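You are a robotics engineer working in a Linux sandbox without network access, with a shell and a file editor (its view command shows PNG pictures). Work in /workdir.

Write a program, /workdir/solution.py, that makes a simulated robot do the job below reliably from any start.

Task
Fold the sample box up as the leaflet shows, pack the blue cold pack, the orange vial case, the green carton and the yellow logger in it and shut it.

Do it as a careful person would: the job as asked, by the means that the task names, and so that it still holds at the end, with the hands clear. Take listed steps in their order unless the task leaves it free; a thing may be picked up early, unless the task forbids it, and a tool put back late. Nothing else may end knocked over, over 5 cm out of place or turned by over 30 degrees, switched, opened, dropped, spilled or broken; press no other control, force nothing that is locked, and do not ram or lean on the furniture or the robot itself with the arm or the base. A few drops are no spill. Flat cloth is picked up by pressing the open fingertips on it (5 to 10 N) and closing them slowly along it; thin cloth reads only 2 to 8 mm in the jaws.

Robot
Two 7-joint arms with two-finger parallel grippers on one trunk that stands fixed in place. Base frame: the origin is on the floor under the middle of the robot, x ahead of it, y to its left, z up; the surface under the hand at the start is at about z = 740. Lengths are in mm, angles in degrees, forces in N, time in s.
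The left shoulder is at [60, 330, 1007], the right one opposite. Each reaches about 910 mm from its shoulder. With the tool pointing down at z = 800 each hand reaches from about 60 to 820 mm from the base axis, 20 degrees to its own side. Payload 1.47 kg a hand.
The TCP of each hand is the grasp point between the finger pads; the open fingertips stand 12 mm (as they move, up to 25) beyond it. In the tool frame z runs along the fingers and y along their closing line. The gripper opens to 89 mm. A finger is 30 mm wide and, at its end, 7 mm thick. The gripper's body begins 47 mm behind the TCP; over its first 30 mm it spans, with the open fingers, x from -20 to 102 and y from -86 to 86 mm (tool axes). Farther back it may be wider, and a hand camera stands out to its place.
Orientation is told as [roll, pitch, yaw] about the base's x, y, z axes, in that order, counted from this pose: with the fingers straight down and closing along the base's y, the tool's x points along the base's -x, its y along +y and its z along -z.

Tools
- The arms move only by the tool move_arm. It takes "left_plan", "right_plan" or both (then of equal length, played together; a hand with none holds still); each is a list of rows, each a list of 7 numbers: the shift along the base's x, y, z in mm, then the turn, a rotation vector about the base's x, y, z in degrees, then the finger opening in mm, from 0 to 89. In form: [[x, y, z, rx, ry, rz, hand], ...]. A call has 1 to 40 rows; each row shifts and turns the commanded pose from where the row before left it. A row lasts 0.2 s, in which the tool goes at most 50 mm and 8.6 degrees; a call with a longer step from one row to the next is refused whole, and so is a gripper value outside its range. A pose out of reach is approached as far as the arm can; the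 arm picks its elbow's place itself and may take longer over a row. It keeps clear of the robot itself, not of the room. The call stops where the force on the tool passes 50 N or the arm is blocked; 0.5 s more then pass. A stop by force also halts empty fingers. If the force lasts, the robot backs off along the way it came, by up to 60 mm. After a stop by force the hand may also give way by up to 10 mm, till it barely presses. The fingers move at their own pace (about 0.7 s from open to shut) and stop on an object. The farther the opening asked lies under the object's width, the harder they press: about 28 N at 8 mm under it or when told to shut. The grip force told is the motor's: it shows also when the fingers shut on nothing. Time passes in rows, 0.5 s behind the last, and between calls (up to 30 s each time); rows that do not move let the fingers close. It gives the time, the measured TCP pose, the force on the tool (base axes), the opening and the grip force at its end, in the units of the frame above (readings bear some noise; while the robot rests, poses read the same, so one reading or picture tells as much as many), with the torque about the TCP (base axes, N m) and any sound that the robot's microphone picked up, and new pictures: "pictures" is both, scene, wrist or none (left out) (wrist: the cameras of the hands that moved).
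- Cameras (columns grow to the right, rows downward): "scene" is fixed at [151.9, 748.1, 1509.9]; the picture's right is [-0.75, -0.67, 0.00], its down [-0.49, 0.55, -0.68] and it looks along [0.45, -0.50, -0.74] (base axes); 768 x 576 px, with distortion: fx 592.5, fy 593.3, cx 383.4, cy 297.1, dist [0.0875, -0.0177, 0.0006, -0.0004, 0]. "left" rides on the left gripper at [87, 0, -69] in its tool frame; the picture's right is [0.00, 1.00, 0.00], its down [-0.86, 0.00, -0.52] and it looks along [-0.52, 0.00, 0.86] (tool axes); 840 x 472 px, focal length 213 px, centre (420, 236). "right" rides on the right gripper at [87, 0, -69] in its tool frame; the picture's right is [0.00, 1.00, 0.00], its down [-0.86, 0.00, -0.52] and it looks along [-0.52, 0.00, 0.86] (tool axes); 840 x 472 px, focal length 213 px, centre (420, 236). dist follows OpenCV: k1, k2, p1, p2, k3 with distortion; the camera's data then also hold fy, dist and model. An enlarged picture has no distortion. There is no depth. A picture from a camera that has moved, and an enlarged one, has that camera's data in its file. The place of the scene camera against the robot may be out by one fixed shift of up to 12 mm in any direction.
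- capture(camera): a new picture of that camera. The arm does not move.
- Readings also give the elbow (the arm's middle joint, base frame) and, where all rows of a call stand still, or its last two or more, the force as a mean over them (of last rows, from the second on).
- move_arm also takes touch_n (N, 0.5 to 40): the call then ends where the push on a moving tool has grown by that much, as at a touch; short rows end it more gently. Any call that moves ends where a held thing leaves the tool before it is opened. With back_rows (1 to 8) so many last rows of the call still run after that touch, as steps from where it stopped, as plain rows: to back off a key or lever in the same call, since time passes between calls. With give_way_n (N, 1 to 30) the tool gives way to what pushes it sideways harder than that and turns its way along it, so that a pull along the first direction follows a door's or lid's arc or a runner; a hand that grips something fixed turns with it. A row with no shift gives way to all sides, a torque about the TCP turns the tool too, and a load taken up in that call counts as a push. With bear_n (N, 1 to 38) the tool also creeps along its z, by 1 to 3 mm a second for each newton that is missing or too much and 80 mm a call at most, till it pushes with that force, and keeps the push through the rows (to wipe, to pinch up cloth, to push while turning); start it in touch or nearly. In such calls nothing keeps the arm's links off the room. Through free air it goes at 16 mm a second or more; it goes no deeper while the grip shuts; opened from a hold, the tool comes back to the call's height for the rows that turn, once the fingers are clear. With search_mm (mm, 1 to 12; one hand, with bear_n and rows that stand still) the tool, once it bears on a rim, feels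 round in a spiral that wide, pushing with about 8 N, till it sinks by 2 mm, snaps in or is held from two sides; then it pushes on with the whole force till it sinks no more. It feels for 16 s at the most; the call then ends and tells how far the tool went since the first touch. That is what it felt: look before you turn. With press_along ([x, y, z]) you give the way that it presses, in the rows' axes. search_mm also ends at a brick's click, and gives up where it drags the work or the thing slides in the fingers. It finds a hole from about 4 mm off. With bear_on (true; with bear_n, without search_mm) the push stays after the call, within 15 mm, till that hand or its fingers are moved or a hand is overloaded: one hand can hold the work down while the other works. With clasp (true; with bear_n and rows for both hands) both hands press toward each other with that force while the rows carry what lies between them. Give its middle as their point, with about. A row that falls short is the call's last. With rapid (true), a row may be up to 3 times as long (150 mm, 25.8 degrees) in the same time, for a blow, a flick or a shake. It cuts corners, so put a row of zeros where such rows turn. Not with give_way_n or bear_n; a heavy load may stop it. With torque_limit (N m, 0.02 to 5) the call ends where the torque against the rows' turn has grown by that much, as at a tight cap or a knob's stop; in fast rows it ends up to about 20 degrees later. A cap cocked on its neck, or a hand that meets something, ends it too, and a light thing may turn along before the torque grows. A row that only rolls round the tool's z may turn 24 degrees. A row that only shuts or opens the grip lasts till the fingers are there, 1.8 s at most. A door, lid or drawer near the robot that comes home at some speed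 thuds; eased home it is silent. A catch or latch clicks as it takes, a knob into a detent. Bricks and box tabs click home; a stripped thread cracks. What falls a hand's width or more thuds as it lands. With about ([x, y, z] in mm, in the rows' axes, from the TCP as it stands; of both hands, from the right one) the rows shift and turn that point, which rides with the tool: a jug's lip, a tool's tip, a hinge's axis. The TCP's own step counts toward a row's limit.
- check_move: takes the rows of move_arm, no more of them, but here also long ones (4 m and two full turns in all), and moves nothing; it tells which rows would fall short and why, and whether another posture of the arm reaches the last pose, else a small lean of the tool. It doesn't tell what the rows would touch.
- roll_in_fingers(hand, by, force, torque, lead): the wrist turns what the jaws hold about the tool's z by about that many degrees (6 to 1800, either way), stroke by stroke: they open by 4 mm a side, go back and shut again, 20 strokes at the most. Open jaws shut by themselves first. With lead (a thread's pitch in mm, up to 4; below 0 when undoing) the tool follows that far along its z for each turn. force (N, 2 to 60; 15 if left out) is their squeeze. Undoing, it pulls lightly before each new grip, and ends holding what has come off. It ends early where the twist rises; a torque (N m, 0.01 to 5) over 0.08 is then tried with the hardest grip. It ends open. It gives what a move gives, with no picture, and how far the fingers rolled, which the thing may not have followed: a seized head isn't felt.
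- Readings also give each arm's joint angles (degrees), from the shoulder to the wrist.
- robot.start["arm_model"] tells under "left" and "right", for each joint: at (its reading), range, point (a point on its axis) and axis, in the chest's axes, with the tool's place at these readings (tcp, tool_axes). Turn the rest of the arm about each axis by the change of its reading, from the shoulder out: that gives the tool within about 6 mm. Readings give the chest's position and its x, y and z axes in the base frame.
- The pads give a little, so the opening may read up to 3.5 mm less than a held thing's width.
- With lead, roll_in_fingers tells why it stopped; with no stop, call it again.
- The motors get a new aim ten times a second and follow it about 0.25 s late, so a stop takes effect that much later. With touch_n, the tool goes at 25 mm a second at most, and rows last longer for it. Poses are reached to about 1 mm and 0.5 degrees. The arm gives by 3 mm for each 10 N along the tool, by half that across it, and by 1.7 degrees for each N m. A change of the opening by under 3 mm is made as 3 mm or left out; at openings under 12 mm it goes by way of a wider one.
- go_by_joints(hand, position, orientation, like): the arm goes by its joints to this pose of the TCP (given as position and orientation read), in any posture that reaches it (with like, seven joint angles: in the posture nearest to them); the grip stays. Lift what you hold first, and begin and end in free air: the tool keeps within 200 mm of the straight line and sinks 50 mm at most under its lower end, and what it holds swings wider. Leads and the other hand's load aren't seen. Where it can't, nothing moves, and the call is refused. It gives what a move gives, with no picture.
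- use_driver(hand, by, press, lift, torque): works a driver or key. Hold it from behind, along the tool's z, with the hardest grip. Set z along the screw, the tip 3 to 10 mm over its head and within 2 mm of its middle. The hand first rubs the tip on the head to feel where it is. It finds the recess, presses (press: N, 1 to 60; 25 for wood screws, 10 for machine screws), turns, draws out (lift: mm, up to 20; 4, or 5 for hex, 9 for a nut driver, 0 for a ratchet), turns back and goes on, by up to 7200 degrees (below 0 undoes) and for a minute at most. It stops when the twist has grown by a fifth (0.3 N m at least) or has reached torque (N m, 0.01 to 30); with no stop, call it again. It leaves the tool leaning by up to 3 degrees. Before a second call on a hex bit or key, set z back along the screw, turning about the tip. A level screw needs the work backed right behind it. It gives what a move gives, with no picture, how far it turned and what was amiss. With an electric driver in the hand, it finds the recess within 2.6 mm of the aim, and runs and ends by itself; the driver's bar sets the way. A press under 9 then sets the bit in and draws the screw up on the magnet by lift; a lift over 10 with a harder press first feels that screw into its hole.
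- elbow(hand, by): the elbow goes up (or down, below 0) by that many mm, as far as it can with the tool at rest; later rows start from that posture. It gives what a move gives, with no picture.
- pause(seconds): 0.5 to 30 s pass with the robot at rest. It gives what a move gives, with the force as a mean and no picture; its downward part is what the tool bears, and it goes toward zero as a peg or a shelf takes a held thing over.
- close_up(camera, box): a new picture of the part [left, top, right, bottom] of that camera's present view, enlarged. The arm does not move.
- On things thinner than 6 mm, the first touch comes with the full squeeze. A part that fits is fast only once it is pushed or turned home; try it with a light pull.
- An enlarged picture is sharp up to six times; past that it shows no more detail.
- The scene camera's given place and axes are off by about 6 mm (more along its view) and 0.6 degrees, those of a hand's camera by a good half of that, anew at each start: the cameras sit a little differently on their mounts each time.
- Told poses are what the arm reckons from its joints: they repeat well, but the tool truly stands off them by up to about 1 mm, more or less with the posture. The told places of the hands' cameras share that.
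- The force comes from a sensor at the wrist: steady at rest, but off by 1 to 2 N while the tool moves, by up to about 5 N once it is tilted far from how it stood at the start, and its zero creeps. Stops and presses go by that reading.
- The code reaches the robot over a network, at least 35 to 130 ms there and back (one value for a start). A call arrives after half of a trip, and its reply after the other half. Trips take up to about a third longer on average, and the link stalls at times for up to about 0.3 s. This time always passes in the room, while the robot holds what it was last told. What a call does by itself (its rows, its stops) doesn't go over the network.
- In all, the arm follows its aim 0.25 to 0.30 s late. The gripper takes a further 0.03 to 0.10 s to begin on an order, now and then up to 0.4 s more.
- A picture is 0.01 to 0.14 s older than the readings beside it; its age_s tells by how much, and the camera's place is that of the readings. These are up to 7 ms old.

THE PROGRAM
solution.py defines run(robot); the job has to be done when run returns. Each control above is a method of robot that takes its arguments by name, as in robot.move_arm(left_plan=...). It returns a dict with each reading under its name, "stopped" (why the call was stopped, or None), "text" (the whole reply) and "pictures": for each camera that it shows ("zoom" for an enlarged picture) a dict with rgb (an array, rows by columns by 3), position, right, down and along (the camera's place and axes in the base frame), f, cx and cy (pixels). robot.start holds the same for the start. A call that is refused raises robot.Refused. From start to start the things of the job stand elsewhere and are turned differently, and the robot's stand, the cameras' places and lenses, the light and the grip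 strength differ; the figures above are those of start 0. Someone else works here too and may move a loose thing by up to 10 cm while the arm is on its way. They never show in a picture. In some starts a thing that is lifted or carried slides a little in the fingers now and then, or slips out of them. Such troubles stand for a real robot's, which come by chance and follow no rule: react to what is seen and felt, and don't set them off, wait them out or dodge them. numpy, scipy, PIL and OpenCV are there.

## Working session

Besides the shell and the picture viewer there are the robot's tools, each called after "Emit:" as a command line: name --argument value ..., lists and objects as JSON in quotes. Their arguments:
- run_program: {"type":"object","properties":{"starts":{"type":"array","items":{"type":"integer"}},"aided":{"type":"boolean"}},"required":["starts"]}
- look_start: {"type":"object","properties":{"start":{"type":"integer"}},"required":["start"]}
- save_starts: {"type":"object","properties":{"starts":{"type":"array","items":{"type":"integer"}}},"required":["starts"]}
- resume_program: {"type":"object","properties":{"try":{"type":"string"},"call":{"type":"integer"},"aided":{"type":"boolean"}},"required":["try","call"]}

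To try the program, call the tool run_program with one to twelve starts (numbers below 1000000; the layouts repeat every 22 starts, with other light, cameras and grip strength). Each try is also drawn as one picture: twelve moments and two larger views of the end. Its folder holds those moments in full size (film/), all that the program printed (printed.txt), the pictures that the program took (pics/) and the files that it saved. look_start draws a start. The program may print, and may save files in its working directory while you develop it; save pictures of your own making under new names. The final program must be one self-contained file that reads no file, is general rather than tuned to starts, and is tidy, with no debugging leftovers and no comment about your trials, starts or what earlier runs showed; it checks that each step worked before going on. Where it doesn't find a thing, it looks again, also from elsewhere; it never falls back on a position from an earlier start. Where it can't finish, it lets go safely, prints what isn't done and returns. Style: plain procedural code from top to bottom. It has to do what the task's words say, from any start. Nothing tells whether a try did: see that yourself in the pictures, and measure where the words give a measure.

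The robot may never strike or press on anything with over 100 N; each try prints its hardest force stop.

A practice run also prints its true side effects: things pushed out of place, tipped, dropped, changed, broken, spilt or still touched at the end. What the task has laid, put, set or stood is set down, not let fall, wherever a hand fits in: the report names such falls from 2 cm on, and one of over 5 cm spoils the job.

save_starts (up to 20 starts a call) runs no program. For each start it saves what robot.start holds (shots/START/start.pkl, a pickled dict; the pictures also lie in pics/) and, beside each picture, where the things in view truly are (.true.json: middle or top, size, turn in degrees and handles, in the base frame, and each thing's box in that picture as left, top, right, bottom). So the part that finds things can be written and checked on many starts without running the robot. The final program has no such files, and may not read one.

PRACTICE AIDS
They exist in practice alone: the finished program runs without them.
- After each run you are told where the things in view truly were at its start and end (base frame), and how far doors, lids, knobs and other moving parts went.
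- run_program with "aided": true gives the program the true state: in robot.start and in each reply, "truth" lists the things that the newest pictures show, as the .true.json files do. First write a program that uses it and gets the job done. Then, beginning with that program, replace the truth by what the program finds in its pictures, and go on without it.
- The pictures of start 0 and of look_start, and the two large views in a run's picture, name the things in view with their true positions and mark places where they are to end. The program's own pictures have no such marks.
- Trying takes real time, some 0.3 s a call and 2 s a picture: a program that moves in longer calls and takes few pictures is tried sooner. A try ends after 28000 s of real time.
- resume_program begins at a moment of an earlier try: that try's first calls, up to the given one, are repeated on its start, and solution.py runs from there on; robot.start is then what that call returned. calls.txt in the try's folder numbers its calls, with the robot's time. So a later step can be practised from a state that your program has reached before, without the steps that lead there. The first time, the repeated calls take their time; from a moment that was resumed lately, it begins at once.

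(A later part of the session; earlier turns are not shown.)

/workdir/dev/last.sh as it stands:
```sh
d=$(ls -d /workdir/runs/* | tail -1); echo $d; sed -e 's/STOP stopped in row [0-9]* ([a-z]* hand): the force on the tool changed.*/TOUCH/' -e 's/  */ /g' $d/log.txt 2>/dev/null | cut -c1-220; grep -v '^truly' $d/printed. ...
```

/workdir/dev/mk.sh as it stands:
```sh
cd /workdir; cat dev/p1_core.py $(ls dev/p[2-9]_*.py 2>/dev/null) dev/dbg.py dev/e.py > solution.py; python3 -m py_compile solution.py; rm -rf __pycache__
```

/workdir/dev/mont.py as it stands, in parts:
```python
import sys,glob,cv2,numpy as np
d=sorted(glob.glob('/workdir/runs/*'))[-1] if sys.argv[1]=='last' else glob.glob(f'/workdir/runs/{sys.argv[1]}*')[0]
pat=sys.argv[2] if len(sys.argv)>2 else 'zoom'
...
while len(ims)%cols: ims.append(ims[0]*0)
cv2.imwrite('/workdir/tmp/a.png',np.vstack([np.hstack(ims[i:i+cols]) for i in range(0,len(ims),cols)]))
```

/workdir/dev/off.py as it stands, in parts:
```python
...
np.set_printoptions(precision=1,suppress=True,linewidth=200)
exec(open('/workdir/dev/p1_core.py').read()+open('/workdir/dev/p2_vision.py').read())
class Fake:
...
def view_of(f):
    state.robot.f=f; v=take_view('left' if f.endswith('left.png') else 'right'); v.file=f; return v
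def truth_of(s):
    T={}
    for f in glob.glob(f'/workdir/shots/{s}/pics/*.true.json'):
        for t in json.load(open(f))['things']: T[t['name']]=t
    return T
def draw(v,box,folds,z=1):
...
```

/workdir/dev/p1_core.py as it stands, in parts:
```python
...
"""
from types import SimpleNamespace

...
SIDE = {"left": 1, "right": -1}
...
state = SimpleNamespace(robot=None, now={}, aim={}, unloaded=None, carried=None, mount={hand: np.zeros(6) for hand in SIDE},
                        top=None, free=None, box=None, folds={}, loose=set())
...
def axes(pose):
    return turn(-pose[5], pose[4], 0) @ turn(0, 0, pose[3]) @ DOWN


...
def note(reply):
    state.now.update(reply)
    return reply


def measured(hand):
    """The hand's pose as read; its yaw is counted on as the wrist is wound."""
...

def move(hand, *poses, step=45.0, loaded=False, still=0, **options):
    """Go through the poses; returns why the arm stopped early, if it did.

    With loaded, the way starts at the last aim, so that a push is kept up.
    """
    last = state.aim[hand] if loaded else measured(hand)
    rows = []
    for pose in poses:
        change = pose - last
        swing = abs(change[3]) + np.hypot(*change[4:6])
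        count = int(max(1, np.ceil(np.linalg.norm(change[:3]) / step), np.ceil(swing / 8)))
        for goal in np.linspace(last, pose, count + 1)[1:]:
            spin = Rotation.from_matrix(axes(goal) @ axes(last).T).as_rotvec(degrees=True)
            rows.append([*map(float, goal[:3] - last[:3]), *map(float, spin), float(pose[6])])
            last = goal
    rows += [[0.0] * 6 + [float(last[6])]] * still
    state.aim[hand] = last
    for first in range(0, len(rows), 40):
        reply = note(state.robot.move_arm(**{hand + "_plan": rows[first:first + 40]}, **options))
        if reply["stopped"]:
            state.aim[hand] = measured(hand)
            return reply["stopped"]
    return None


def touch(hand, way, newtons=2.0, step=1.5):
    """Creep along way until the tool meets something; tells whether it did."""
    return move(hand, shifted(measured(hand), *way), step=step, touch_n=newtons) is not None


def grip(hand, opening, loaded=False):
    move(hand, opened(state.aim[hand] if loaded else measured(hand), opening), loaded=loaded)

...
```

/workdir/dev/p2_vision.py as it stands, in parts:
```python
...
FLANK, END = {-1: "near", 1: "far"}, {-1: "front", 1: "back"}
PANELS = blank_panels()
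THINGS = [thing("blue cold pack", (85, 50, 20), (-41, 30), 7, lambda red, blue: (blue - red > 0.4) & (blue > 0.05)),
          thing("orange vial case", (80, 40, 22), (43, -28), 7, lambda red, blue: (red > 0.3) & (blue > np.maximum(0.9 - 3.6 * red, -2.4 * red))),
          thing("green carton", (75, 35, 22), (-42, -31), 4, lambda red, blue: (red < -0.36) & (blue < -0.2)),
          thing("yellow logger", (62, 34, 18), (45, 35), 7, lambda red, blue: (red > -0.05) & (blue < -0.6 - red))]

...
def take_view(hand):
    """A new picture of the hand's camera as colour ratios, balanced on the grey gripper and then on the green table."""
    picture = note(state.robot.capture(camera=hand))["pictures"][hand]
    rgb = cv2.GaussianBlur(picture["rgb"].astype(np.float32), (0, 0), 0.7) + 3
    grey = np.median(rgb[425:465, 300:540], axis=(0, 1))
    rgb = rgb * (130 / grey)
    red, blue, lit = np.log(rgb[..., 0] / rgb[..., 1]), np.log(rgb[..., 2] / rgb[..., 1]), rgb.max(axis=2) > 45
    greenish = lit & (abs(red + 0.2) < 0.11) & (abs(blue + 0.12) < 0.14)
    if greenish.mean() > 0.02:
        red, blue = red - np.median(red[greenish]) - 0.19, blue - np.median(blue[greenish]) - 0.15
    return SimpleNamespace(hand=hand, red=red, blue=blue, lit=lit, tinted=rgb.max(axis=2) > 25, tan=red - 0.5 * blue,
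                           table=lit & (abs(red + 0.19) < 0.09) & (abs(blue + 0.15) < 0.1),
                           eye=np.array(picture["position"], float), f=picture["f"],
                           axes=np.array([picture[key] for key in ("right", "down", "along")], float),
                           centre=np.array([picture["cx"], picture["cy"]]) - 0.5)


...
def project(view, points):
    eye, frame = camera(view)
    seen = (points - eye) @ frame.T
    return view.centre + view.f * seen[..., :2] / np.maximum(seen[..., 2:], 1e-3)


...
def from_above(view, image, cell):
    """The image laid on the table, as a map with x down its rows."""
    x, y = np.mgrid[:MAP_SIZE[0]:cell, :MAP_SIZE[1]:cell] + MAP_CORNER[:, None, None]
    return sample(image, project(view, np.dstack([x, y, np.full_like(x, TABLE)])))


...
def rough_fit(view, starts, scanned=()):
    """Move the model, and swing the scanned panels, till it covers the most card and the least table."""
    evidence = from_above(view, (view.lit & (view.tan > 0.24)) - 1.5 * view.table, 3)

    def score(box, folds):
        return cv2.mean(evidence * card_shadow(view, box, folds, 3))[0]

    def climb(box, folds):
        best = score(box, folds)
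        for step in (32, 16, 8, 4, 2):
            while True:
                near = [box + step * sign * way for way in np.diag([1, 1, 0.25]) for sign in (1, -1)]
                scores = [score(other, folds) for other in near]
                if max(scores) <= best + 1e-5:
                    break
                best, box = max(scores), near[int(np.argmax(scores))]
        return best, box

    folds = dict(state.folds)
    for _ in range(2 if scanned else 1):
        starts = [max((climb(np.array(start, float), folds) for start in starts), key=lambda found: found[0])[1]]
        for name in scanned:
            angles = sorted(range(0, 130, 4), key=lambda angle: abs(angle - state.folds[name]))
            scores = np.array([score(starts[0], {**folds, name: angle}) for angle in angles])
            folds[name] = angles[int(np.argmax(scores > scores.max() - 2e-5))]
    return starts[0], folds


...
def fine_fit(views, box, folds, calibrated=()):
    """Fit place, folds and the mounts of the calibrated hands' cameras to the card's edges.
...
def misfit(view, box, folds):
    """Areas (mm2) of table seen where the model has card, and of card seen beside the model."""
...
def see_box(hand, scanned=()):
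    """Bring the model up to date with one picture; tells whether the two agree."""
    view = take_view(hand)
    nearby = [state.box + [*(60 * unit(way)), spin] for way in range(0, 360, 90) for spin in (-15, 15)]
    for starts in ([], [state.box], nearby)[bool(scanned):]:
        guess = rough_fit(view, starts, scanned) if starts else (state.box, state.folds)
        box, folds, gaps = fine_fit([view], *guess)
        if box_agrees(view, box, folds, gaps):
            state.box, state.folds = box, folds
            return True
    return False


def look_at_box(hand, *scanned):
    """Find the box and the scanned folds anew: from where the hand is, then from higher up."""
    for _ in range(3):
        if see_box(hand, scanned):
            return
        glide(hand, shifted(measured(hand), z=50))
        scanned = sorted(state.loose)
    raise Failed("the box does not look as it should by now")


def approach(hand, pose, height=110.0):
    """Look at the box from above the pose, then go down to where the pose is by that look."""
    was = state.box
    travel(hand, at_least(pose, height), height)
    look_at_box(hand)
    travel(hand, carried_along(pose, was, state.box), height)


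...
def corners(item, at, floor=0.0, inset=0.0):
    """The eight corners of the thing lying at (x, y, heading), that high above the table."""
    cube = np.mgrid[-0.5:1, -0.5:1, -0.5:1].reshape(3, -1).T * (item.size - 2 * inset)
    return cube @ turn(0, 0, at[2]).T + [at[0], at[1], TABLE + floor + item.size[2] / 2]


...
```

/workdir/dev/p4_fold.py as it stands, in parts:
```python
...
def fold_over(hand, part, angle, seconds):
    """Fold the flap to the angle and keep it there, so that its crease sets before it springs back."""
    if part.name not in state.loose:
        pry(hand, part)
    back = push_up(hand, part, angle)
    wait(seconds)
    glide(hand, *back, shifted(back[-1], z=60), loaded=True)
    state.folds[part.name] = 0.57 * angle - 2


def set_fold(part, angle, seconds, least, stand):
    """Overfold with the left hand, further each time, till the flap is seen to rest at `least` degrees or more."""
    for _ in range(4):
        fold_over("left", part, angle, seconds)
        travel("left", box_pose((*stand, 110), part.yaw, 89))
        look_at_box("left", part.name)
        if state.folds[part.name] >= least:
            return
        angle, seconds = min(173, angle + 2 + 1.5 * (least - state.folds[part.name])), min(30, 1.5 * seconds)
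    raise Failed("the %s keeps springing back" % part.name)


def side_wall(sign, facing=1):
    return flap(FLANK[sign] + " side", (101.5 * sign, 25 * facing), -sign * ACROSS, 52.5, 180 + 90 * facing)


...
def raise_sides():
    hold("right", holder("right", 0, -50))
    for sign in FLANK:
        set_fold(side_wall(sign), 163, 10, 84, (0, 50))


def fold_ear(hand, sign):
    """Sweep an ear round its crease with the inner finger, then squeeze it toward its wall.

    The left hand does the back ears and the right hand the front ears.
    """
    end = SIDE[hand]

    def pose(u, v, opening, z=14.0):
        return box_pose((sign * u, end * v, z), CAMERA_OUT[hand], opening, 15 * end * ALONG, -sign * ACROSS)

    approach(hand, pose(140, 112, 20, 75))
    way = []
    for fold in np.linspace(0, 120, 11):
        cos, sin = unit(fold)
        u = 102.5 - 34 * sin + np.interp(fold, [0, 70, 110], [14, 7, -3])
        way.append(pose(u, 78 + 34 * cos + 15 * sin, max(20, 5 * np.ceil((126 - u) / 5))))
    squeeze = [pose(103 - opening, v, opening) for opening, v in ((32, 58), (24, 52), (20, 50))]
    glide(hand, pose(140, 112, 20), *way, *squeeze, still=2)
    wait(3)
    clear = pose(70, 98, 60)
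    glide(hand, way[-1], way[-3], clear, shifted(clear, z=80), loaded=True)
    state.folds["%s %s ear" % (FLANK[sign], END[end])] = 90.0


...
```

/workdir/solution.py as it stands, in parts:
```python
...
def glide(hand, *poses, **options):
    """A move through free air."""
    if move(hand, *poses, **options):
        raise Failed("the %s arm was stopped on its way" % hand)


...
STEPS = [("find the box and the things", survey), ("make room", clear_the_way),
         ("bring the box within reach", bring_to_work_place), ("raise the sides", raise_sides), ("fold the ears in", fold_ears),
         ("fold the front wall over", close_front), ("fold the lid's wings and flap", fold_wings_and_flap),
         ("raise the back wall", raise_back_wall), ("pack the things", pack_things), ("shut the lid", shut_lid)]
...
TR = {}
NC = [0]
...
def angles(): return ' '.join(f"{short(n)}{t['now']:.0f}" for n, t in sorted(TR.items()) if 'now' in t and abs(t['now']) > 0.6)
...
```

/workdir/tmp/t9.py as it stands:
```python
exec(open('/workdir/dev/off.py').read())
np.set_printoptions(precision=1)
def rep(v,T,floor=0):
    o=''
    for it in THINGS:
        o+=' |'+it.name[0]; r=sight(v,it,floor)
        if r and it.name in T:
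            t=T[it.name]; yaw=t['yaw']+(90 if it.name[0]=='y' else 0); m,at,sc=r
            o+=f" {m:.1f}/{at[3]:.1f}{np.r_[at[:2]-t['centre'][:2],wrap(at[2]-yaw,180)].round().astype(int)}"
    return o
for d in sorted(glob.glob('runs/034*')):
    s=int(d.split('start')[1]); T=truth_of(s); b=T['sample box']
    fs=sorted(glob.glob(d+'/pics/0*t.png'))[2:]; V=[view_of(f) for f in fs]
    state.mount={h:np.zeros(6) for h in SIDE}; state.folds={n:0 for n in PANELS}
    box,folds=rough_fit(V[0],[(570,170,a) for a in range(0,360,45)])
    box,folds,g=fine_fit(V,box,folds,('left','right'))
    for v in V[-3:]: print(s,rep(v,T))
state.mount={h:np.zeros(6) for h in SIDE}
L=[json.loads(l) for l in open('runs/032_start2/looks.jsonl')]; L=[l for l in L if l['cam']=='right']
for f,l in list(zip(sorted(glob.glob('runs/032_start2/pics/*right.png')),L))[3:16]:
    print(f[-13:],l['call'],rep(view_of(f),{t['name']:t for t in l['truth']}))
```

```bash
cd /workdir; cat >> dev/off.py <<'E'
import pickle
def looks(d):
    out=[]; f=open(d+'/looks.pkl','rb')
    while True:
        try: out.append(pickle.load(f))
        except EOFError: break
    files={h:sorted(glob.glob(f'{d}/pics/*_{h}.png'))[1:] for h in SIDE}
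    for h in SIDE:
        mine=[l for l in out if l['hand']==h]
        for l,x in zip(mine,files[h][-len(mine):] if mine else []): l['file']=x
    return {l['call']:l for l in out}
def load(l):
    state.box,state.folds,state.loose,state.mount,state.top=l['box'],dict(l['folds']),l['loose'],dict(l['mount']),l['top']
    return view_of(l['file'])
def rundir(n): return sorted(glob.glob(f'/workdir/runs/{n}*' if n!='last' else '/workdir/runs/*'))[-1]
E
cat > dev/v.py <<'E'
# python3 dev/v.py RUN call call ... : looks with item masks and the box model as it was before the look
exec(open('/workdir/dev/off.py').read())
import sys
L=looks(rundir(sys.argv[1])); out=[]
for c in sys.argv[2:]:
    v=load(L[int(c)]); im=draw(v,state.box,state.folds,1) if state.box is not None else cv2.imread(v.file)
    for it in THINGS:
        m=(it.colour(v.red,v.blue)&v.tinted).astype(np.uint8)
        cv2.drawContours(im,cv2.findContours(m,cv2.RETR_EXTERNAL,cv2.CHAIN_APPROX_NONE)[0],-1,dict(b=(255,255,0),o=(255,0,255),g=(0,0,255),y=(255,0,0))[it.name[0]],1)
    cv2.putText(im,c,(70,14),0,.5,(0,0,255),1); out.append(im[:400,60:780])
if len(out)%2 and len(out)>1: out.append(out[0]*0)
cv2.imwrite('/workdir/tmp/a.png',np.vstack([np.hstack(out[i:i+2]) for i in range(0,len(out),2)]))
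E
python3 dev/v.py 035 18 20 24 40
```

```text
(no output)
```

View /workdir/tmp/a.png

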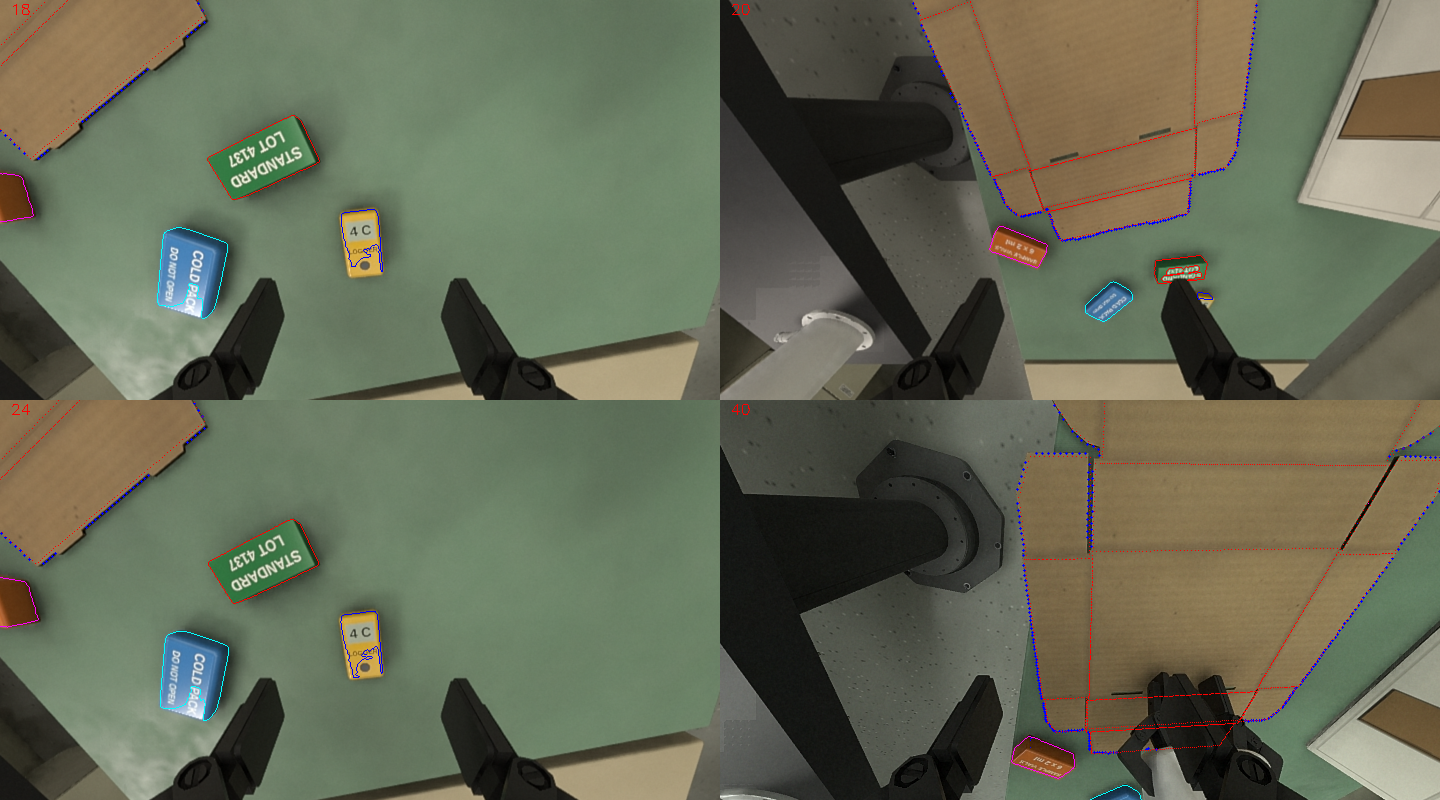

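```bash
cd /workdir; cat > tmp/t11.py <<'E'
exec(open('/workdir/dev/off.py').read())
# chroma scatter of item pixels (by truth) and of card pixels
W=np.full((700,700,3),255,np.uint8)
def plot(r,b,c):
    x=np.clip((r+1.3)*280,0,699).astype(int); y=np.clip((0.8-b)*280,0,699).astype(int); W[y,x]=c
col=dict(b=(255,0,0),o=(0,100,255),g=(0,160,0),y=(0,200,220))
jobs=[]
for d in sorted(glob.glob('runs/034*')):
    s=int(d.split('start')[1]); T=truth_of(s)
    fs=sorted(glob.glob(d+'/pics/0*t.png'))[2:]; V=[view_of(f) for f in fs]
    state.mount={h:np.zeros(6) for h in SIDE}; state.folds={n:0 for n in PANELS}
    box,folds=rough_fit(V[0],[(570,170,a) for a in range(0,360,45)]); box,folds,g=fine_fit(V,box,folds,('left','right'))
    jobs+=[(v,T,dict(state.mount)) for v in V[-3:]]
for l in looks(rundir('035')).values():
    if l['call'] in(18,24): jobs.append((view_of(l['file']),l['truth'],l['mount']))
for f in sorted(glob.glob('runs/032_start2/pics/*right.png'))[:2]+sorted(glob.glob('runs/032_start2/pics/*right.png'))[3:4]:
    v=view_of(f); m=v.lit&(v.tan>0.2); m[:,300:]=0; plot(v.red[m],v.blue[m],(0,0,0))
for v,T,mount in jobs:
    state.mount=mount
    for it in THINGS:
        if it.name not in T: continue
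        t=T[it.name]; P=project(v,corners(it,[*t['centre'][:2],t['yaw']+90*(it.name[0]=='y')],inset=4))
        if P[:,1].max()>280 or P.min()<0 or P[:,0].max()>840: continue
        m=cv2.fillConvexPoly(np.zeros((472,840),np.uint8),cv2.convexHull(P.astype(np.int32)),1)>0
        plot(v.red[m],v.blue[m],col[it.name[0]])
for k in np.arange(-1.2,1.3,0.2):
    x=int((k+1.3)*280); cv2.line(W,(x,0),(x,699),(220,220,220)); cv2.putText(W,f'{k:.1f}',(x,12),0,.35,(0,0,0))
for k in np.arange(-1.6,.8,0.2):
    y=int((0.8-k)*280); cv2.line(W,(0,y),(699,y),(220,220,220)); cv2.putText(W,f'{k:.1f}',(0,y),0,.35,(0,0,0))
cv2.imwrite('tmp/a.png',W)
E
python3 tmp/t11.py
```

```text
(no output)
```

View /workdir/tmp/a.png

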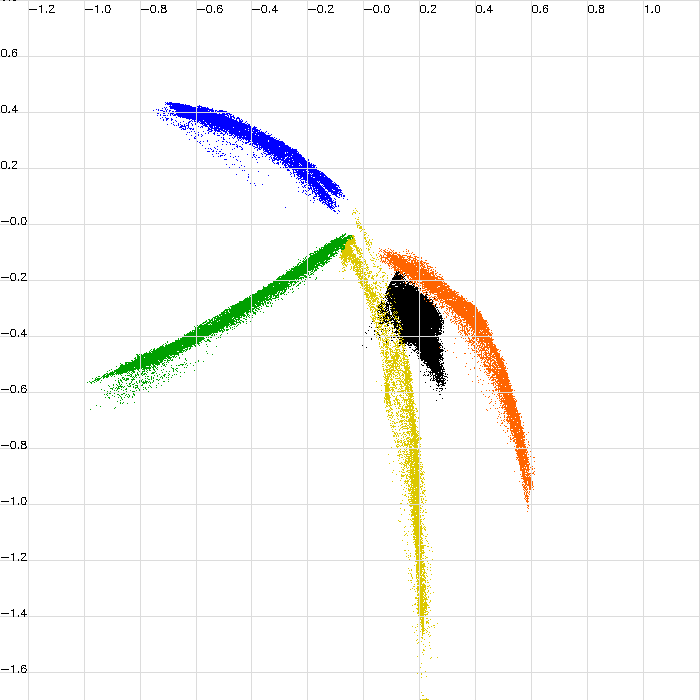

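```bash
cd /workdir; python3 - <<'E'
p='/workdir/dev/p2_vision.py'; s=open(p).read()
s=s.replace("(blue - red > 0.4) & (blue > 0.05)","(blue - red > 0.33) & (blue > 0.08)")
s=s.replace("(red > 0.3) & (blue > np.maximum(0.9 - 3.6 * red, -2.4 * red))","red > 0.22 + 0.3 * abs(blue)")
s=s.replace("(red > -0.05) & (blue < -0.6 - red)","(red > 0) & (blue < np.minimum(-0.44, -0.16 - 2 * red))")
open(p,'w').write(s)
p='/workdir/dev/p1_core.py'; s=open(p).read()
a=s.index('def move('); b=s.index('def touch(')
s=s[:a]+'''def move(hand, *poses, step=45.0, loaded=False, still=0, **options):
    """Go through the poses; returns why the arm stopped early, if it did.

    With loaded, the way starts at the last aim, so that a push is kept up. The robot also halts
    when card that was only pressed or pushed leaves the fingers; from there the way is taken up again.
    """
    last = state.aim[hand] if loaded else measured(hand)
    rows, ahead = [], []
    for index, pose in enumerate(poses):
        change = pose - last
        swing = abs(change[3]) + np.hypot(*change[4:6])
        count = int(max(1, np.ceil(np.linalg.norm(change[:3]) / step), np.ceil(swing / 8)))
        for goal in np.linspace(last, pose, count + 1)[1:]:
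            spin = Rotation.from_matrix(axes(goal) @ axes(last).T).as_rotvec(degrees=True)
            rows.append([*map(float, goal[:3] - last[:3]), *map(float, spin), float(pose[6])])
            ahead.append(poses[index:])
            last = goal
    rows += [[0.0] * 6 + [float(last[6])]] * still
    state.aim[hand] = last
    for first in range(0, len(rows), 40):
        why = note(state.robot.move_arm(**{hand + "_plan": rows[first:first + 40]}, **options))["stopped"]
        if why:
            state.aim[hand] = measured(hand)
            row = re.search(r"row (\\d+)", why)
            if row and "held thing" in why and state.carried is None:
                rest = ahead[first + int(row[1]) - 1:]
                return move(hand, *(rest[0] if rest else [last]), step=step, still=still, **options)
            return why
    return None


'''+s[b:]
s=s.replace("from types import","import re\nfrom types import")
open(p,'w').write(s)
E
python3 tmp/t9.py 2>&1 | tail -3; sh dev/mk.sh
```

```text
  File "<string>", line 487, in sight
cv2.error: OpenCV(4.12.0) /io/opencv/modules/imgproc/src/geometry.cpp:105: error: (-215:Assertion failed) total >= 0 && (depth == CV_32S || depth == CV_32F) in function 'pointPolygonTest'
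```

Emit:
run_program --starts '[2]' --aided true

```text
start 2: the program ran to its end; ended at 176 s after 76 calls; force stops 0; side effects: none; picture: runs/036_start2/film.png
truly, at the start (base frame, mm): sample box middle [575.0, 99.0, 741.0], turned 14.0 degrees; blue cold pack middle [610.0, -240.0, 750.0], turned -127.0 degrees; sample box inside top [575.0, 101.0, 743.0], turned 14.0 degrees; orange vial case middle [466.0, -117.0, 751.0], turned 153.0 degrees; green carton middle [722.0, -162.0, 751.0], turned -172.0 degrees; yellow logger middle [777.0, -251.0, 749.0], turned -8.0 degrees; sample box left back ear middle [425.0, 173.0, 741.0], turned to 0.0 degrees (shut 90.0, open 0.0); sample box left side middle [451.0, 69.0, 741.0], turned to 0.0 degrees (shut 90.0, open 0.0); sample box back wall middle [550.0, 204.0, 741.0], turned to -0.0 degrees (shut 90.0, open 0.0); sample box left lid wing middle [410.0, 280.0, 741.0], turned to 0.0 degrees (shut 90.0, open 0.0); sample box lid middle [525.0, 304.0, 741.0], turned to -0.0 degrees (shut 90.0, open 0.0); sample box left front ear middle [477.0, -36.0, 741.0], turned to -0.0 degrees (shut 90.0, open 0.0); sample box front wall middle [601.0, -6.0, 741.0], turned to -0.0 degrees (shut 90.0, open 0.0); sample box wall top middle [609.0, -35.0, 741.0], turned to -0.0 degrees (shut 90.0, open 0.0); sample box right back ear middle [674.0, 234.0, 741.0], turned to 0.0 degrees (shut 90.0, open 0.0); sample box lid flap middle [501.0, 400.0, 741.0], turned to 0.0 degrees (shut 90.0, open 0.0)
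truly, at the end (base frame, mm): sample box middle [547.0, 238.0, 742.0], turned 0.0 degrees; blue cold pack middle [610.0, -240.0, 750.0], turned -127.0 degrees; sample box inside top [547.0, 240.0, 743.0], turned 0.0 degrees; orange vial case middle [466.0, -117.0, 751.0], turned 153.0 degrees; green carton middle [722.0, -162.0, 751.0], turned -172.0 degrees; yellow logger middle [736.0, -258.0, 749.0], turned -14.0 degrees; sample box front wall middle [548.0, 130.0, 742.0], turned to 0.0 degrees (shut 90.0, open 0.0); sample box left side middle [449.0, 238.0, 768.0], turned to 96.7 degrees (shut 90.0, open 0.0); sample box left front ear middle [429.0, 139.0, 770.0], turned to -45.2 degrees (shut 90.0, open 0.0); sample box wall top middle [548.0, 100.0, 742.0], turned to -0.0 degrees (shut 90.0, open 0.0); sample box inner wall middle [548.0, 71.0, 742.0], turned to -0.0 degrees (shut 90.0, open 0.0); sample box right front ear middle [676.0, 131.0, 742.0], turned to 0.1 degrees (shut 90.0, open 0.0); sample box right side middle [676.0, 239.0, 742.0], turned to 0.6 degrees (shut 90.0, open 0.0); sample box back wall middle [547.0, 347.0, 742.0], turned to -0.0 degrees (shut 90.0, open 0.0); sample box left back ear middle [428.0, 337.0, 770.0], turned to -45.2 degrees (shut 90.0, open 0.0); sample box right back ear middle [675.0, 347.0, 742.0], turned to 0.2 degrees (shut 90.0, open 0.0)
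truly, parts that move: sample box left back ear turns from 90 (shut) to 0 (open) degrees: 0 at the start, -78.9 to 0 on the way, -45.2 at the end; sample box left side turns from 90 (shut) to 0 (open) degrees: 0 at the start, 0 to 161.6 on the way, 96.7 at the end; sample box back wall turns from 90 (shut) to 0 (open) degrees: -0 at the start, -0.1 to 0.1 on the way, -0 at the end; sample box left lid wing turns from 90 (shut) to 0 (open) degrees: 0 at the start, 0 to 0 on the way, 0 at the end; sample box lid turns from 90 (shut) to 0 (open) degrees: -0 at the start, -0.1 to -0 on the way, 0 at the end; sample box left front ear turns from 90 (shut) to 0 (open) degrees: -0 at the start, -78.9 to -0 on the way, -45.2 at the end; sample box front wall turns from 90 (shut) to 0 (open) degrees: -0 at the start, -0 to 0.1 on the way, 0 at the end; sample box wall top turns from 90 (shut) to 0 (open) degrees: -0 at the start, -0 to -0 on the way, -0 at the end
Stopped: the box does not look as it should by now. Not done: raise the sides; fold the ears in; fold the front wall over; fold the lid's wings and flap; raise the back wall; pack the things; shut the lid.
```

```bash
cd /workdir; sh dev/last.sh
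```

```text
/workdir/runs/036_start2
#16 t38 == 0 find the box and the things (22s) box[574.9 99.4 14. ] 
 sight#18 y floor0 [ 776.9 -252.2 81.9] err[-0.1 -1.2 -0.1] z0 tilt0
#21 t50 take yellow logger r tip[ 112.2 -388.4 6.9] F[0.3 0. 1.6] g34 
#26 t58 set_down yellow logger r tip[ 69.9 -385.8 86.9] F[-0.3 -0.2 -0.4] g41 
#26 t58 == 1 make room (12s) box[574.9 99.4 14. ] 
 look#28 r ok n253/257 a[4 6] err[ 2.2 -0.3 0.2] 
#31 t69 hold r tip[ 3.1 -49.2 9.3] F[-11.7 -4.9 33.5] g54 
 look#34 l ok n228/240 a[0 0] err[-1.1 -0.4 0.2] 
#39 t85 pry NS l tip[-122.4 24.4 35.7] F[0.1 0.4 0. ] g89 NS14
#40 t90 push_up NS l tip[-88.4 24.4 39.9] F[-3.9 0.2 1.2] g31 NS84
 STOP 43 stopped in row 3 (right hand): the held thing left the tool; the commanded pose is now the measured one
 look#49 l ok n209/222 a[0 0] err[-1.4 0.5 0.1] NS52/51
#49 t103 == 2 bring the box within reach (45s) box[543.6 233.5 0.5] NS51
 look#51 r ok n261/266 a[3 0] err[ 1.9 -0.5 0.1] NS50/51
#54 t112 hold r tip[ 3.8 -48. 9.3] F[-7.2 -7.9 30.5] g53 NS50
#56 t121 push_up NS l tip[-51.5 25. 23. ] F[-10.7 3.6 17.5] g32 NbE-32 NfE-33 NS149
 look#60 l ok n122/143 a[858 0] err[-1.4 0.7 0.3] NS25/93
#62 t145 push_up NS l tip[-53.6 24.7 13.7] F[-16.3 3.2 31.2] g33 NbE-79 NfE-79 NS162
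 look#66 l BAD n122/142 a[979 26] err[-0.6 0.1 0.3] NS31/97
 look#66 l BAD n122/142 a[979 26] err[-0.6 0.1 0.3] NS31/97
 look#68 l BAD n110/125 a[1045 0] err[-0.2 0.1 0.4] NS21/97
 look#68 l BAD n110/125 a[1045 0] err[-0.2 0.1 0.4] NS24/97
 look#70 l BAD n140/157 a[1847 89] err[-0.7 -0.1 0.4] NS5/97
 look#70 l BAD n140/157 a[1847 89] err[-0.7 -0.1 0.4] NS5/97
FAILED look_at_box:446 < set_fold:779 < raise_sides:839 the box does not look as it should by now
 STOP 75 stopped in row 3 (right hand): the held thing left the tool; the commanded pose is now the measured one
Stopped: the box does not look as it should by now. Not done: raise the sides; fold the ears in; fold the front wall over; fold the lid's wings and flap; raise the back wall; pack the things; shut the lid.
```

```bash
cd /workdir; python3 dev/v.py 036 60 66; python3 - <<'E'
exec(open('/workdir/dev/off.py').read())
L=looks(rundir('036'))
print({n[11:]:t['now'] for n,t in L[60]['truth'].items() if 'now' in t})
E
grep -h "side done" runs/023_start2/log.txt runs/022_start2/log.txt | cut -c1-200
```

```text
{'front wall': 0.0, 'wall top': -0.0, 'inner wall': -0.0, 'left side': 92.9, 'left front ear': -35.1, 'back wall': 0.0, 'right front ear': 0.1, 'right side': 0.6, 'left back ear': -35.1, 'right back ear': 0.2, 'lid': -0.0}
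#17 t55 side done l tip[-89.4  24.4 102.3] F[-0.   0.4  0. ] g30 Lbear=-25 Lfear=-25 Lside=90 box(578,100,0 y13 t0) 
#42 t109 side done l tip[ 87.5  21.8 101.4] F[-0.1 -0.3 -0.1] g30 Lbear=-25 Lfear=-25 Lside=90 Rbear=-13 Rfear=-13 Rside=87 box(512,182,0 y1 t0) 
```

View /workdir/tmp/a.png

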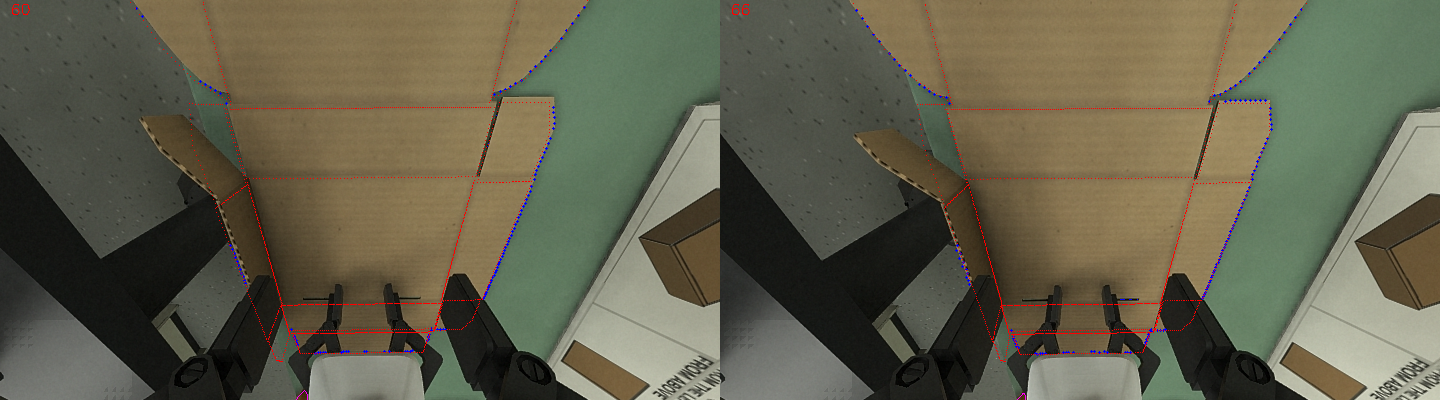

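```bash
cd /workdir; python3 - <<'E'
p='/workdir/dev/p2_vision.py'; s=open(p).read()
s=s.replace('''    evidence = from_above(view, (view.lit & (view.tan > 0.24)) - 1.5 * view.table, 3)
''','''    evidence = from_above(view, (view.lit & (view.tan > 0.24)) - 0.3 * (view.lit & (view.tan < 0.12)) - view.table, 3)
''')
s=s.replace('''            angles = sorted(range(0, 130, 4), key=lambda angle: abs(angle - state.folds[name]))
            scores = np.array([score(starts[0], {**folds, name: angle}) for angle in angles])
            folds[name] = angles[int(np.argmax(scores > scores.max() - 2e-5))]
''','''            swing = max(range(-40, 41, 4), key=lambda by: score(starts[0], {**folds, name: state.folds[name] + by}) - 4e-6 * abs(by))
            folds[name] = state.folds[name] + swing
''')
s=s.replace('''    for starts in ([], [state.box], nearby)[bool(scanned):]:
        guess = rough_fit(view, starts, scanned) if starts else (state.box, state.folds)
''','''    for starts, swung in (([state.box], scanned), ([state.box], sorted(state.loose)), (nearby, scanned)):
        guess = rough_fit(view, starts, swung)
''').replace("        scanned = sorted(state.loose)\n","")
s=s.replace('''    rgb = rgb * (130 / grey)
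''','''    rgb *= 130 / grey
    rgb[390:] = 1
''')
open(p,'w').write(s)
p='/workdir/dev/p4_fold.py'; s=open(p).read()
s=s.replace('''    state.folds[part.name] = 0.57 * angle - 2
''','''    state.folds[part.name] = 0.57 * angle - 2
    state.loose.update(name for name, panel in PANELS.items() if panel.parent == part.name and name.endswith("ear"))
''')
s=s.replace('''        look_at_box("left", part.name)
        if state.folds''','''        look_at_box("left", part.name, *[name for name in sorted(state.loose) if PANELS[name].parent == part.name])
        if state.folds''')
s=s.replace("set_fold(side_wall(sign), 163, 10, 84, (0, 50))","set_fold(side_wall(sign), 152, 20, 84, (0, 50))")
s=s.replace('''    approach(hand, pose(140, 112, 20, 75))
''','''    name = "%s %s ear" % (FLANK[sign], END[end])
    approach(hand, pose(140, 112, 20, 75))
    outside = max(140, 126 - 50 * np.tan(np.radians(max(-50, state.folds[name]))))
''')
s=s.replace("glide(hand, pose(140, 112, 20), *way","glide(hand, pose(outside, 112, 20, 65), pose(outside, 112, 20), *way")
s=s.replace('''    state.folds["%s %s ear" % (FLANK[sign], END[end])] = 90.0
''','''    state.folds[name] = 90.0
    state.loose.discard(name)
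''')
open(p,'w').write(s)
E
cat > dev/re.py <<'E'
# python3 dev/re.py RUN call [scanned names]: redo a look offline
exec(open('/workdir/dev/off.py').read())
import sys
L=looks(rundir(sys.argv[1])); l=L[int(sys.argv[2])]; v=load(l); extra=sys.argv[3:]
state.loose=set(state.loose)|set(extra); t=time.time()
box,folds,g=fine_fit([v],*rough_fit(v,[state.box],extra))
print(box,{n:round(float(folds[n])) for n in state.loose},np.sum(abs(g)<1.5),len(g),misfit(v,box,folds),time.time()-t)
print(l['truth']['sample box']['centre'],{n[11:]:round(t['now']) for n,t in l['truth'].items() if abs(t.get('now',0))>1})
cv2.imwrite('/workdir/tmp/a.png',draw(v,box,folds,1))
E
mv dev/re.py dev/redo.py; python3 dev/redo.py 036 60 "near side" "near back ear" "near front ear"
cat > dev/e.py <<'E'
_run = run
def run(robot):
    if robot.start['t'] < 1: return _run(robot)
    import os
    here = pickle.loads(bytes.fromhex(RESUME))
    vars(state).update(here['state']); TR.update(here['TR']); NC[0] = here['call']
    for t, (at, packed) in zip(THINGS, here['things']): t.at, t.packed = at, packed
    del STEPS[:here['step']]
    _run(robot)
E
cat > dev/res.py <<'E'
# python3 dev/res.py RUN STEP: build a solution.py that resumes at that step; prints the call number
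import sys,glob,pickle,subprocess
d=sorted(glob.glob(f'/workdir/runs/{sys.argv[1]}*'))[-1]; f=open(d+'/states.pkl','rb')
while True:
    h=pickle.load(f)
    if h['step']==int(sys.argv[2]): break
if h['state']['free'] is not None and h['step']>8: h['state']['free']=None
subprocess.run(['sh','/workdir/dev/mk.sh'])
import zlib
s=open('/workdir/solution.py').read().replace("bytes.fromhex(RESUME)","__import__('zlib').decompress(bytes.fromhex(%r))"%zlib.compress(pickle.dumps(h)).hex())
open('/workdir/solution.py','w').write(s); print(d.split('/')[-1],'call',h['call'])
E
python3 dev/res.py 036 3; sed -n '48,52p' runs/036_start2/calls.txt | cut -c1-150
```

```text
[548.  236.4   0.4] {'near side': 93, 'near front ear': -20, 'near back ear': -35} 176 204 (np.float32(0.0), np.float32(0.0)) 0.16641736030578613
[549.0, 236.0, 741.0] {'left side': 93, 'left front ear': -35, 'left back ear': -35}
036_start2 call 49
48 103.2 s move_arm
49 103.3 s capture
50 105.9 s move_arm
51 106.0 s capture
52 107.5 s move_arm
```

Emit:
resume_program --try "036_start2" --call 49 --aided true

```text
start 2: the program ran to its end; ended at 260 s after 64 calls; force stops 0; side effects: none; picture: runs/037_start2/film.png
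truly, at the start (base frame, mm): sample box middle [575.0, 99.0, 741.0], turned 14.0 degrees; blue cold pack middle [610.0, -240.0, 750.0], turned -127.0 degrees; sample box inside top [575.0, 101.0, 743.0], turned 14.0 degrees; orange vial case middle [466.0, -117.0, 751.0], turned 153.0 degrees; green carton middle [722.0, -162.0, 751.0], turned -172.0 degrees; yellow logger middle [777.0, -251.0, 749.0], turned -8.0 degrees; sample box left back ear middle [425.0, 173.0, 741.0], turned to 0.0 degrees (shut 90.0, open 0.0); sample box left side middle [451.0, 69.0, 741.0], turned to 0.0 degrees (shut 90.0, open 0.0); sample box back wall middle [550.0, 204.0, 741.0], turned to -0.0 degrees (shut 90.0, open 0.0); sample box left lid wing middle [410.0, 280.0, 741.0], turned to 0.0 degrees (shut 90.0, open 0.0); sample box lid middle [525.0, 304.0, 741.0], turned to -0.0 degrees (shut 90.0, open 0.0); sample box left front ear middle [477.0, -36.0, 741.0], turned to -0.0 degrees (shut 90.0, open 0.0); sample box front wall middle [601.0, -6.0, 741.0], turned to -0.0 degrees (shut 90.0, open 0.0); sample box wall top middle [609.0, -35.0, 741.0], turned to -0.0 degrees (shut 90.0, open 0.0); sample box right back ear middle [674.0, 234.0, 741.0], turned to 0.0 degrees (shut 90.0, open 0.0); sample box lid flap middle [501.0, 400.0, 741.0], turned to 0.0 degrees (shut 90.0, open 0.0)
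truly, at the end (base frame, mm): sample box middle [550.0, 229.0, 742.0], turned -1.0 degrees; blue cold pack middle [610.0, -240.0, 750.0], turned -127.0 degrees; sample box inside top [550.0, 231.0, 743.0], turned -1.0 degrees; orange vial case middle [466.0, -117.0, 751.0], turned 153.0 degrees; sample box right back ear middle [627.0, 306.0, 772.0], turned to 89.4 degrees (shut 90.0, open 0.0); sample box back wall middle [552.0, 338.0, 742.0], turned to 0.0 degrees (shut 90.0, open 0.0); sample box left back ear middle [450.0, 339.0, 768.0], turned to 4.3 degrees (shut 90.0, open 0.0); sample box left side middle [446.0, 231.0, 768.0], turned to 84.9 degrees (shut 90.0, open 0.0); sample box right side middle [655.0, 227.0, 768.0], turned to 82.4 degrees (shut 90.0, open 0.0); sample box left front ear middle [441.0, 124.0, 768.0], turned to -6.7 degrees (shut 90.0, open 0.0); sample box lid middle [554.0, 441.0, 742.0], turned to -0.0 degrees (shut 90.0, open 0.0); sample box front wall middle [548.0, 121.0, 742.0], turned to 0.7 degrees (shut 90.0, open 0.0); sample box right front ear middle [654.0, 120.0, 768.0], turned to -1.2 degrees (shut 90.0, open 0.0); sample box right lid wing middle [672.0, 442.0, 742.0], turned to 0.4 degrees (shut 90.0, open 0.0); sample box left lid wing middle [437.0, 446.0, 742.0], turned to 0.1 degrees (shut 90.0, open 0.0); sample box wall top middle [547.0, 91.0, 742.0], turned to 0.6 degrees (shut 90.0, open 0.0)
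truly, parts that move: sample box left back ear turns from 90 (shut) to 0 (open) degrees: 0 at the start, -17.9 to 4.3 on the way, 4.3 at the end; sample box left side turns from 90 (shut) to 0 (open) degrees: 0 at the start, 0 to 142.6 on the way, 84.9 at the end; sample box back wall turns from 90 (shut) to 0 (open) degrees: -0 at the start, -0.1 to -0 on the way, 0 at the end; sample box left lid wing turns from 90 (shut) to 0 (open) degrees: 0 at the start, 0 to 0.1 on the way, 0.1 at the end; sample box lid turns from 90 (shut) to 0 (open) degrees: -0 at the start, -0 to -0 on the way, -0 at the end; sample box left front ear turns from 90 (shut) to 0 (open) degrees: -0 at the start, -18 to -0 on the way, -6.7 at the end; sample box front wall turns from 90 (shut) to 0 (open) degrees: -0 at the start, -0 to 1 on the way, 0.7 at the end; sample box wall top turns from 90 (shut) to 0 (open) degrees: -0 at the start, -0 to 0.7 on the way, 0.6 at the end
Stopped: the box does not look as it should by now. Not done: fold the ears in; fold the front wall over; fold the lid's wings and flap; raise the back wall; pack the things; shut the lid.
```

```bash
cd /workdir; sh dev/last.sh
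```

```text
/workdir/runs/037_start2
 look#51 r ok n262/267 a[0 0] err[ 0.8 -0.3 0.1] NS49/51
#54 t112 hold r tip[ 2.8 -47.8 9.5] F[-8.5 -9.1 31.8] g53 NS51
#56 t120 push_up NS l tip[-53.5 25.4 27.5] F[-5.7 1. 9.1] g31 NbE-14 NfE-14 NS142
 look#60 l ok n185/216 a[0 0] err[-0.5 -0.4 0.3] NbE-6/-7 NfE-8/-7 NS85/85
 look#63 l ok n173/201 a[0 0] err[-0.6 -1. 0.4] NbE-4/-7 NfE-6/-7 NS91/85
#68 t159 pry FS l tip[123.9 25.9 33.3] F[ 0.1 -0. 0. ] g89 NbE-7 NfE-7 NS85 FS17
#69 t166 push_up FS l tip[58.1 24.2 29.1] F[2.3 0.3 7.8] g30 NbE-7 NfE-7 NS85 FbE-5 FfE-5 FS137
 look#73 l ok n165/210 a[0 0] err[ 0.2 -0.2 0.3] FbE-1/-1 FfE-1/-1 FS86/82 NbE-7/-7 NfE-8/-7 NS85/85
#73 t191 == 3 raise the sides (89s) box[548.2 236.8 1. ] NbE-7 NfE-7 NS85 FbE-1 FfE-1 FS82
 look#76 l ok n163/181 a[0 0] err[-0.3 -0.2 0.1] FbE1/-1 FfE-1/-1 FS75/82 NbE-3 NfE-7/-7 NS85/85
 look#82 l ok n199/231 a[0 0] err[-2.5 -0.5 0.3] FfE-4/-1 FS84/82 NbE-4/-7 NfE-7/-7 NS76/85
 STOP 87 stopped in row 3 (right hand): the held thing left the tool; the commanded pose is now the measured one
 look#90 l BAD n179/216 a[ 0 1405] err[-0.3 -1.5 0.4] FfE-1 FS84/82 NfE-8/-7 NS87/85
 look#90 l BAD n180/215 a[ 0 1405] err[-0.3 -1.5 0.4] FfE-1 FS84/82 NfE-8/-7 NS87/85
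 look#90 l BAD n179/216 a[ 0 1405] err[-0.3 -1.5 0.4] FfE-1 FS84/82 NfE-8/-7 NS87/85
 look#92 l ok n212/235 a[ 0 829] err[-0.3 -1.3 0.4] FfE-3/-1 FS84/82 NfE-8/-7 NS87/85
#95 t233 hold l tip[ 3. 57.7 5.9] F[-11.4 -1.3 34.4] g33 f1 NbE4 NfE-7 NS85 FbE91 FfE-1 FS82
 look#97 r BAD n247/289 a[ 45 944] err[ 2.2 -0.9 0.2] FfE-0/-1 FS80/82 NfE-10 NS87/85
 look#97 r ok n236/270 a[ 45 879] err[ 2.2 -0.8 0.2] FfE-1/-1 FS80/82 NfE-13 NS86/85
 look#103 r BAD n220/241 a[ 0 3721] err[1. 1. 0.3] FS86/82 NfE-5/-7 NS77/85
 look#103 r BAD n220/241 a[ 0 3721] err[1. 1. 0.3] FS86/82 NfE-5/-7 NS77/85
 look#103 r BAD n220/241 a[ 0 3721] err[1. 1. 0.3] FS86/82 NfE-5/-7 NS77/85
 look#105 r BAD n212/231 a[ 0 2591] err[1.2 1. 0.3] FS84/82 NfE-5/-7 NS80/85
 look#105 r BAD n214/240 a[ 0 2591] err[1.1 1. 0.3] FS84/82 NfE-6/-7 NS81/85
 look#105 r BAD n212/231 a[ 0 2591] err[1.2 1. 0.3] FS84/82 NfE-5/-7 NS80/85
 look#107 r BAD n260/290 a[ 0 1978] err[0.6 0.7 0.2] FS85/82 NfE-6/-7 NS82/85
 look#107 r BAD n260/290 a[ 0 1978] err[0.6 0.7 0.2] FS85/82 NfE-6/-7 NS82/85
 look#107 r BAD n260/290 a[ 0 1978] err[0.6 0.7 0.2] FS85/82 NfE-6/-7 NS82/85
FAILED look_at_box:445 < approach:452 < fold_ear:853 < fold_ears:876 the box does not look as it should by now
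 STOP 110 stopped in row 3 (left hand): the held thing left the tool; the commanded pose is now the measured one
Stopped: the box does not look as it should by now. Not done: fold the ears in; fold the front wall over; fold the lid's wings and flap; raise the back wall; pack the things; shut the lid.
```

```bash
cd /workdir; sed -n '76,88p' runs/037_start2/calls.txt | cut -c1-150 | tr '\n' ';'; python3 dev/redo.py 037 73 "far side"; cp tmp/a.png tmp/b.png;  python3 dev/v.py 037 82 90; python3 -c "
import cv2,numpy as np
a=cv2.imread('/workdir/tmp/a.png'); b=cv2.resize(cv2.imread('/workdir/tmp/b.png')[20:380,60:780],None,fx=2,fy=2,interpolation=cv2.INTER_NEAREST); cv2.imwrite('/workdir/tmp/a.png',np.vstack([b,a]))"
```

```text
76 194.9 s capture;77 196.9 s move_arm;78 201.3 s move_arm;79 204.9 s pause;80 206.5 s move_arm;81 208.5 s move_arm;82 208.6 s capture;83 209.9 s move_arm;84 214.3 s move_arm;85 217.9 s pause;86 219.5 s move_arm;87 220.6 s move_arm;88 223.4 s move_arm;[548.2 236.8   1. ] {'near side': 85, 'near back ear': -7, 'far front ear': -1, 'far back ear': -1, 'far side': 86, 'near front ear': -8} 163 208 (np.float32(0.0), np.float32(0.0)) 0.15532517433166504
[548.0, 237.0, 741.0] {'left front ear': -7, 'right front ear': -1, 'left side': 85, 'right side': 82, 'right back ear': -1, 'left back ear': -7}
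```

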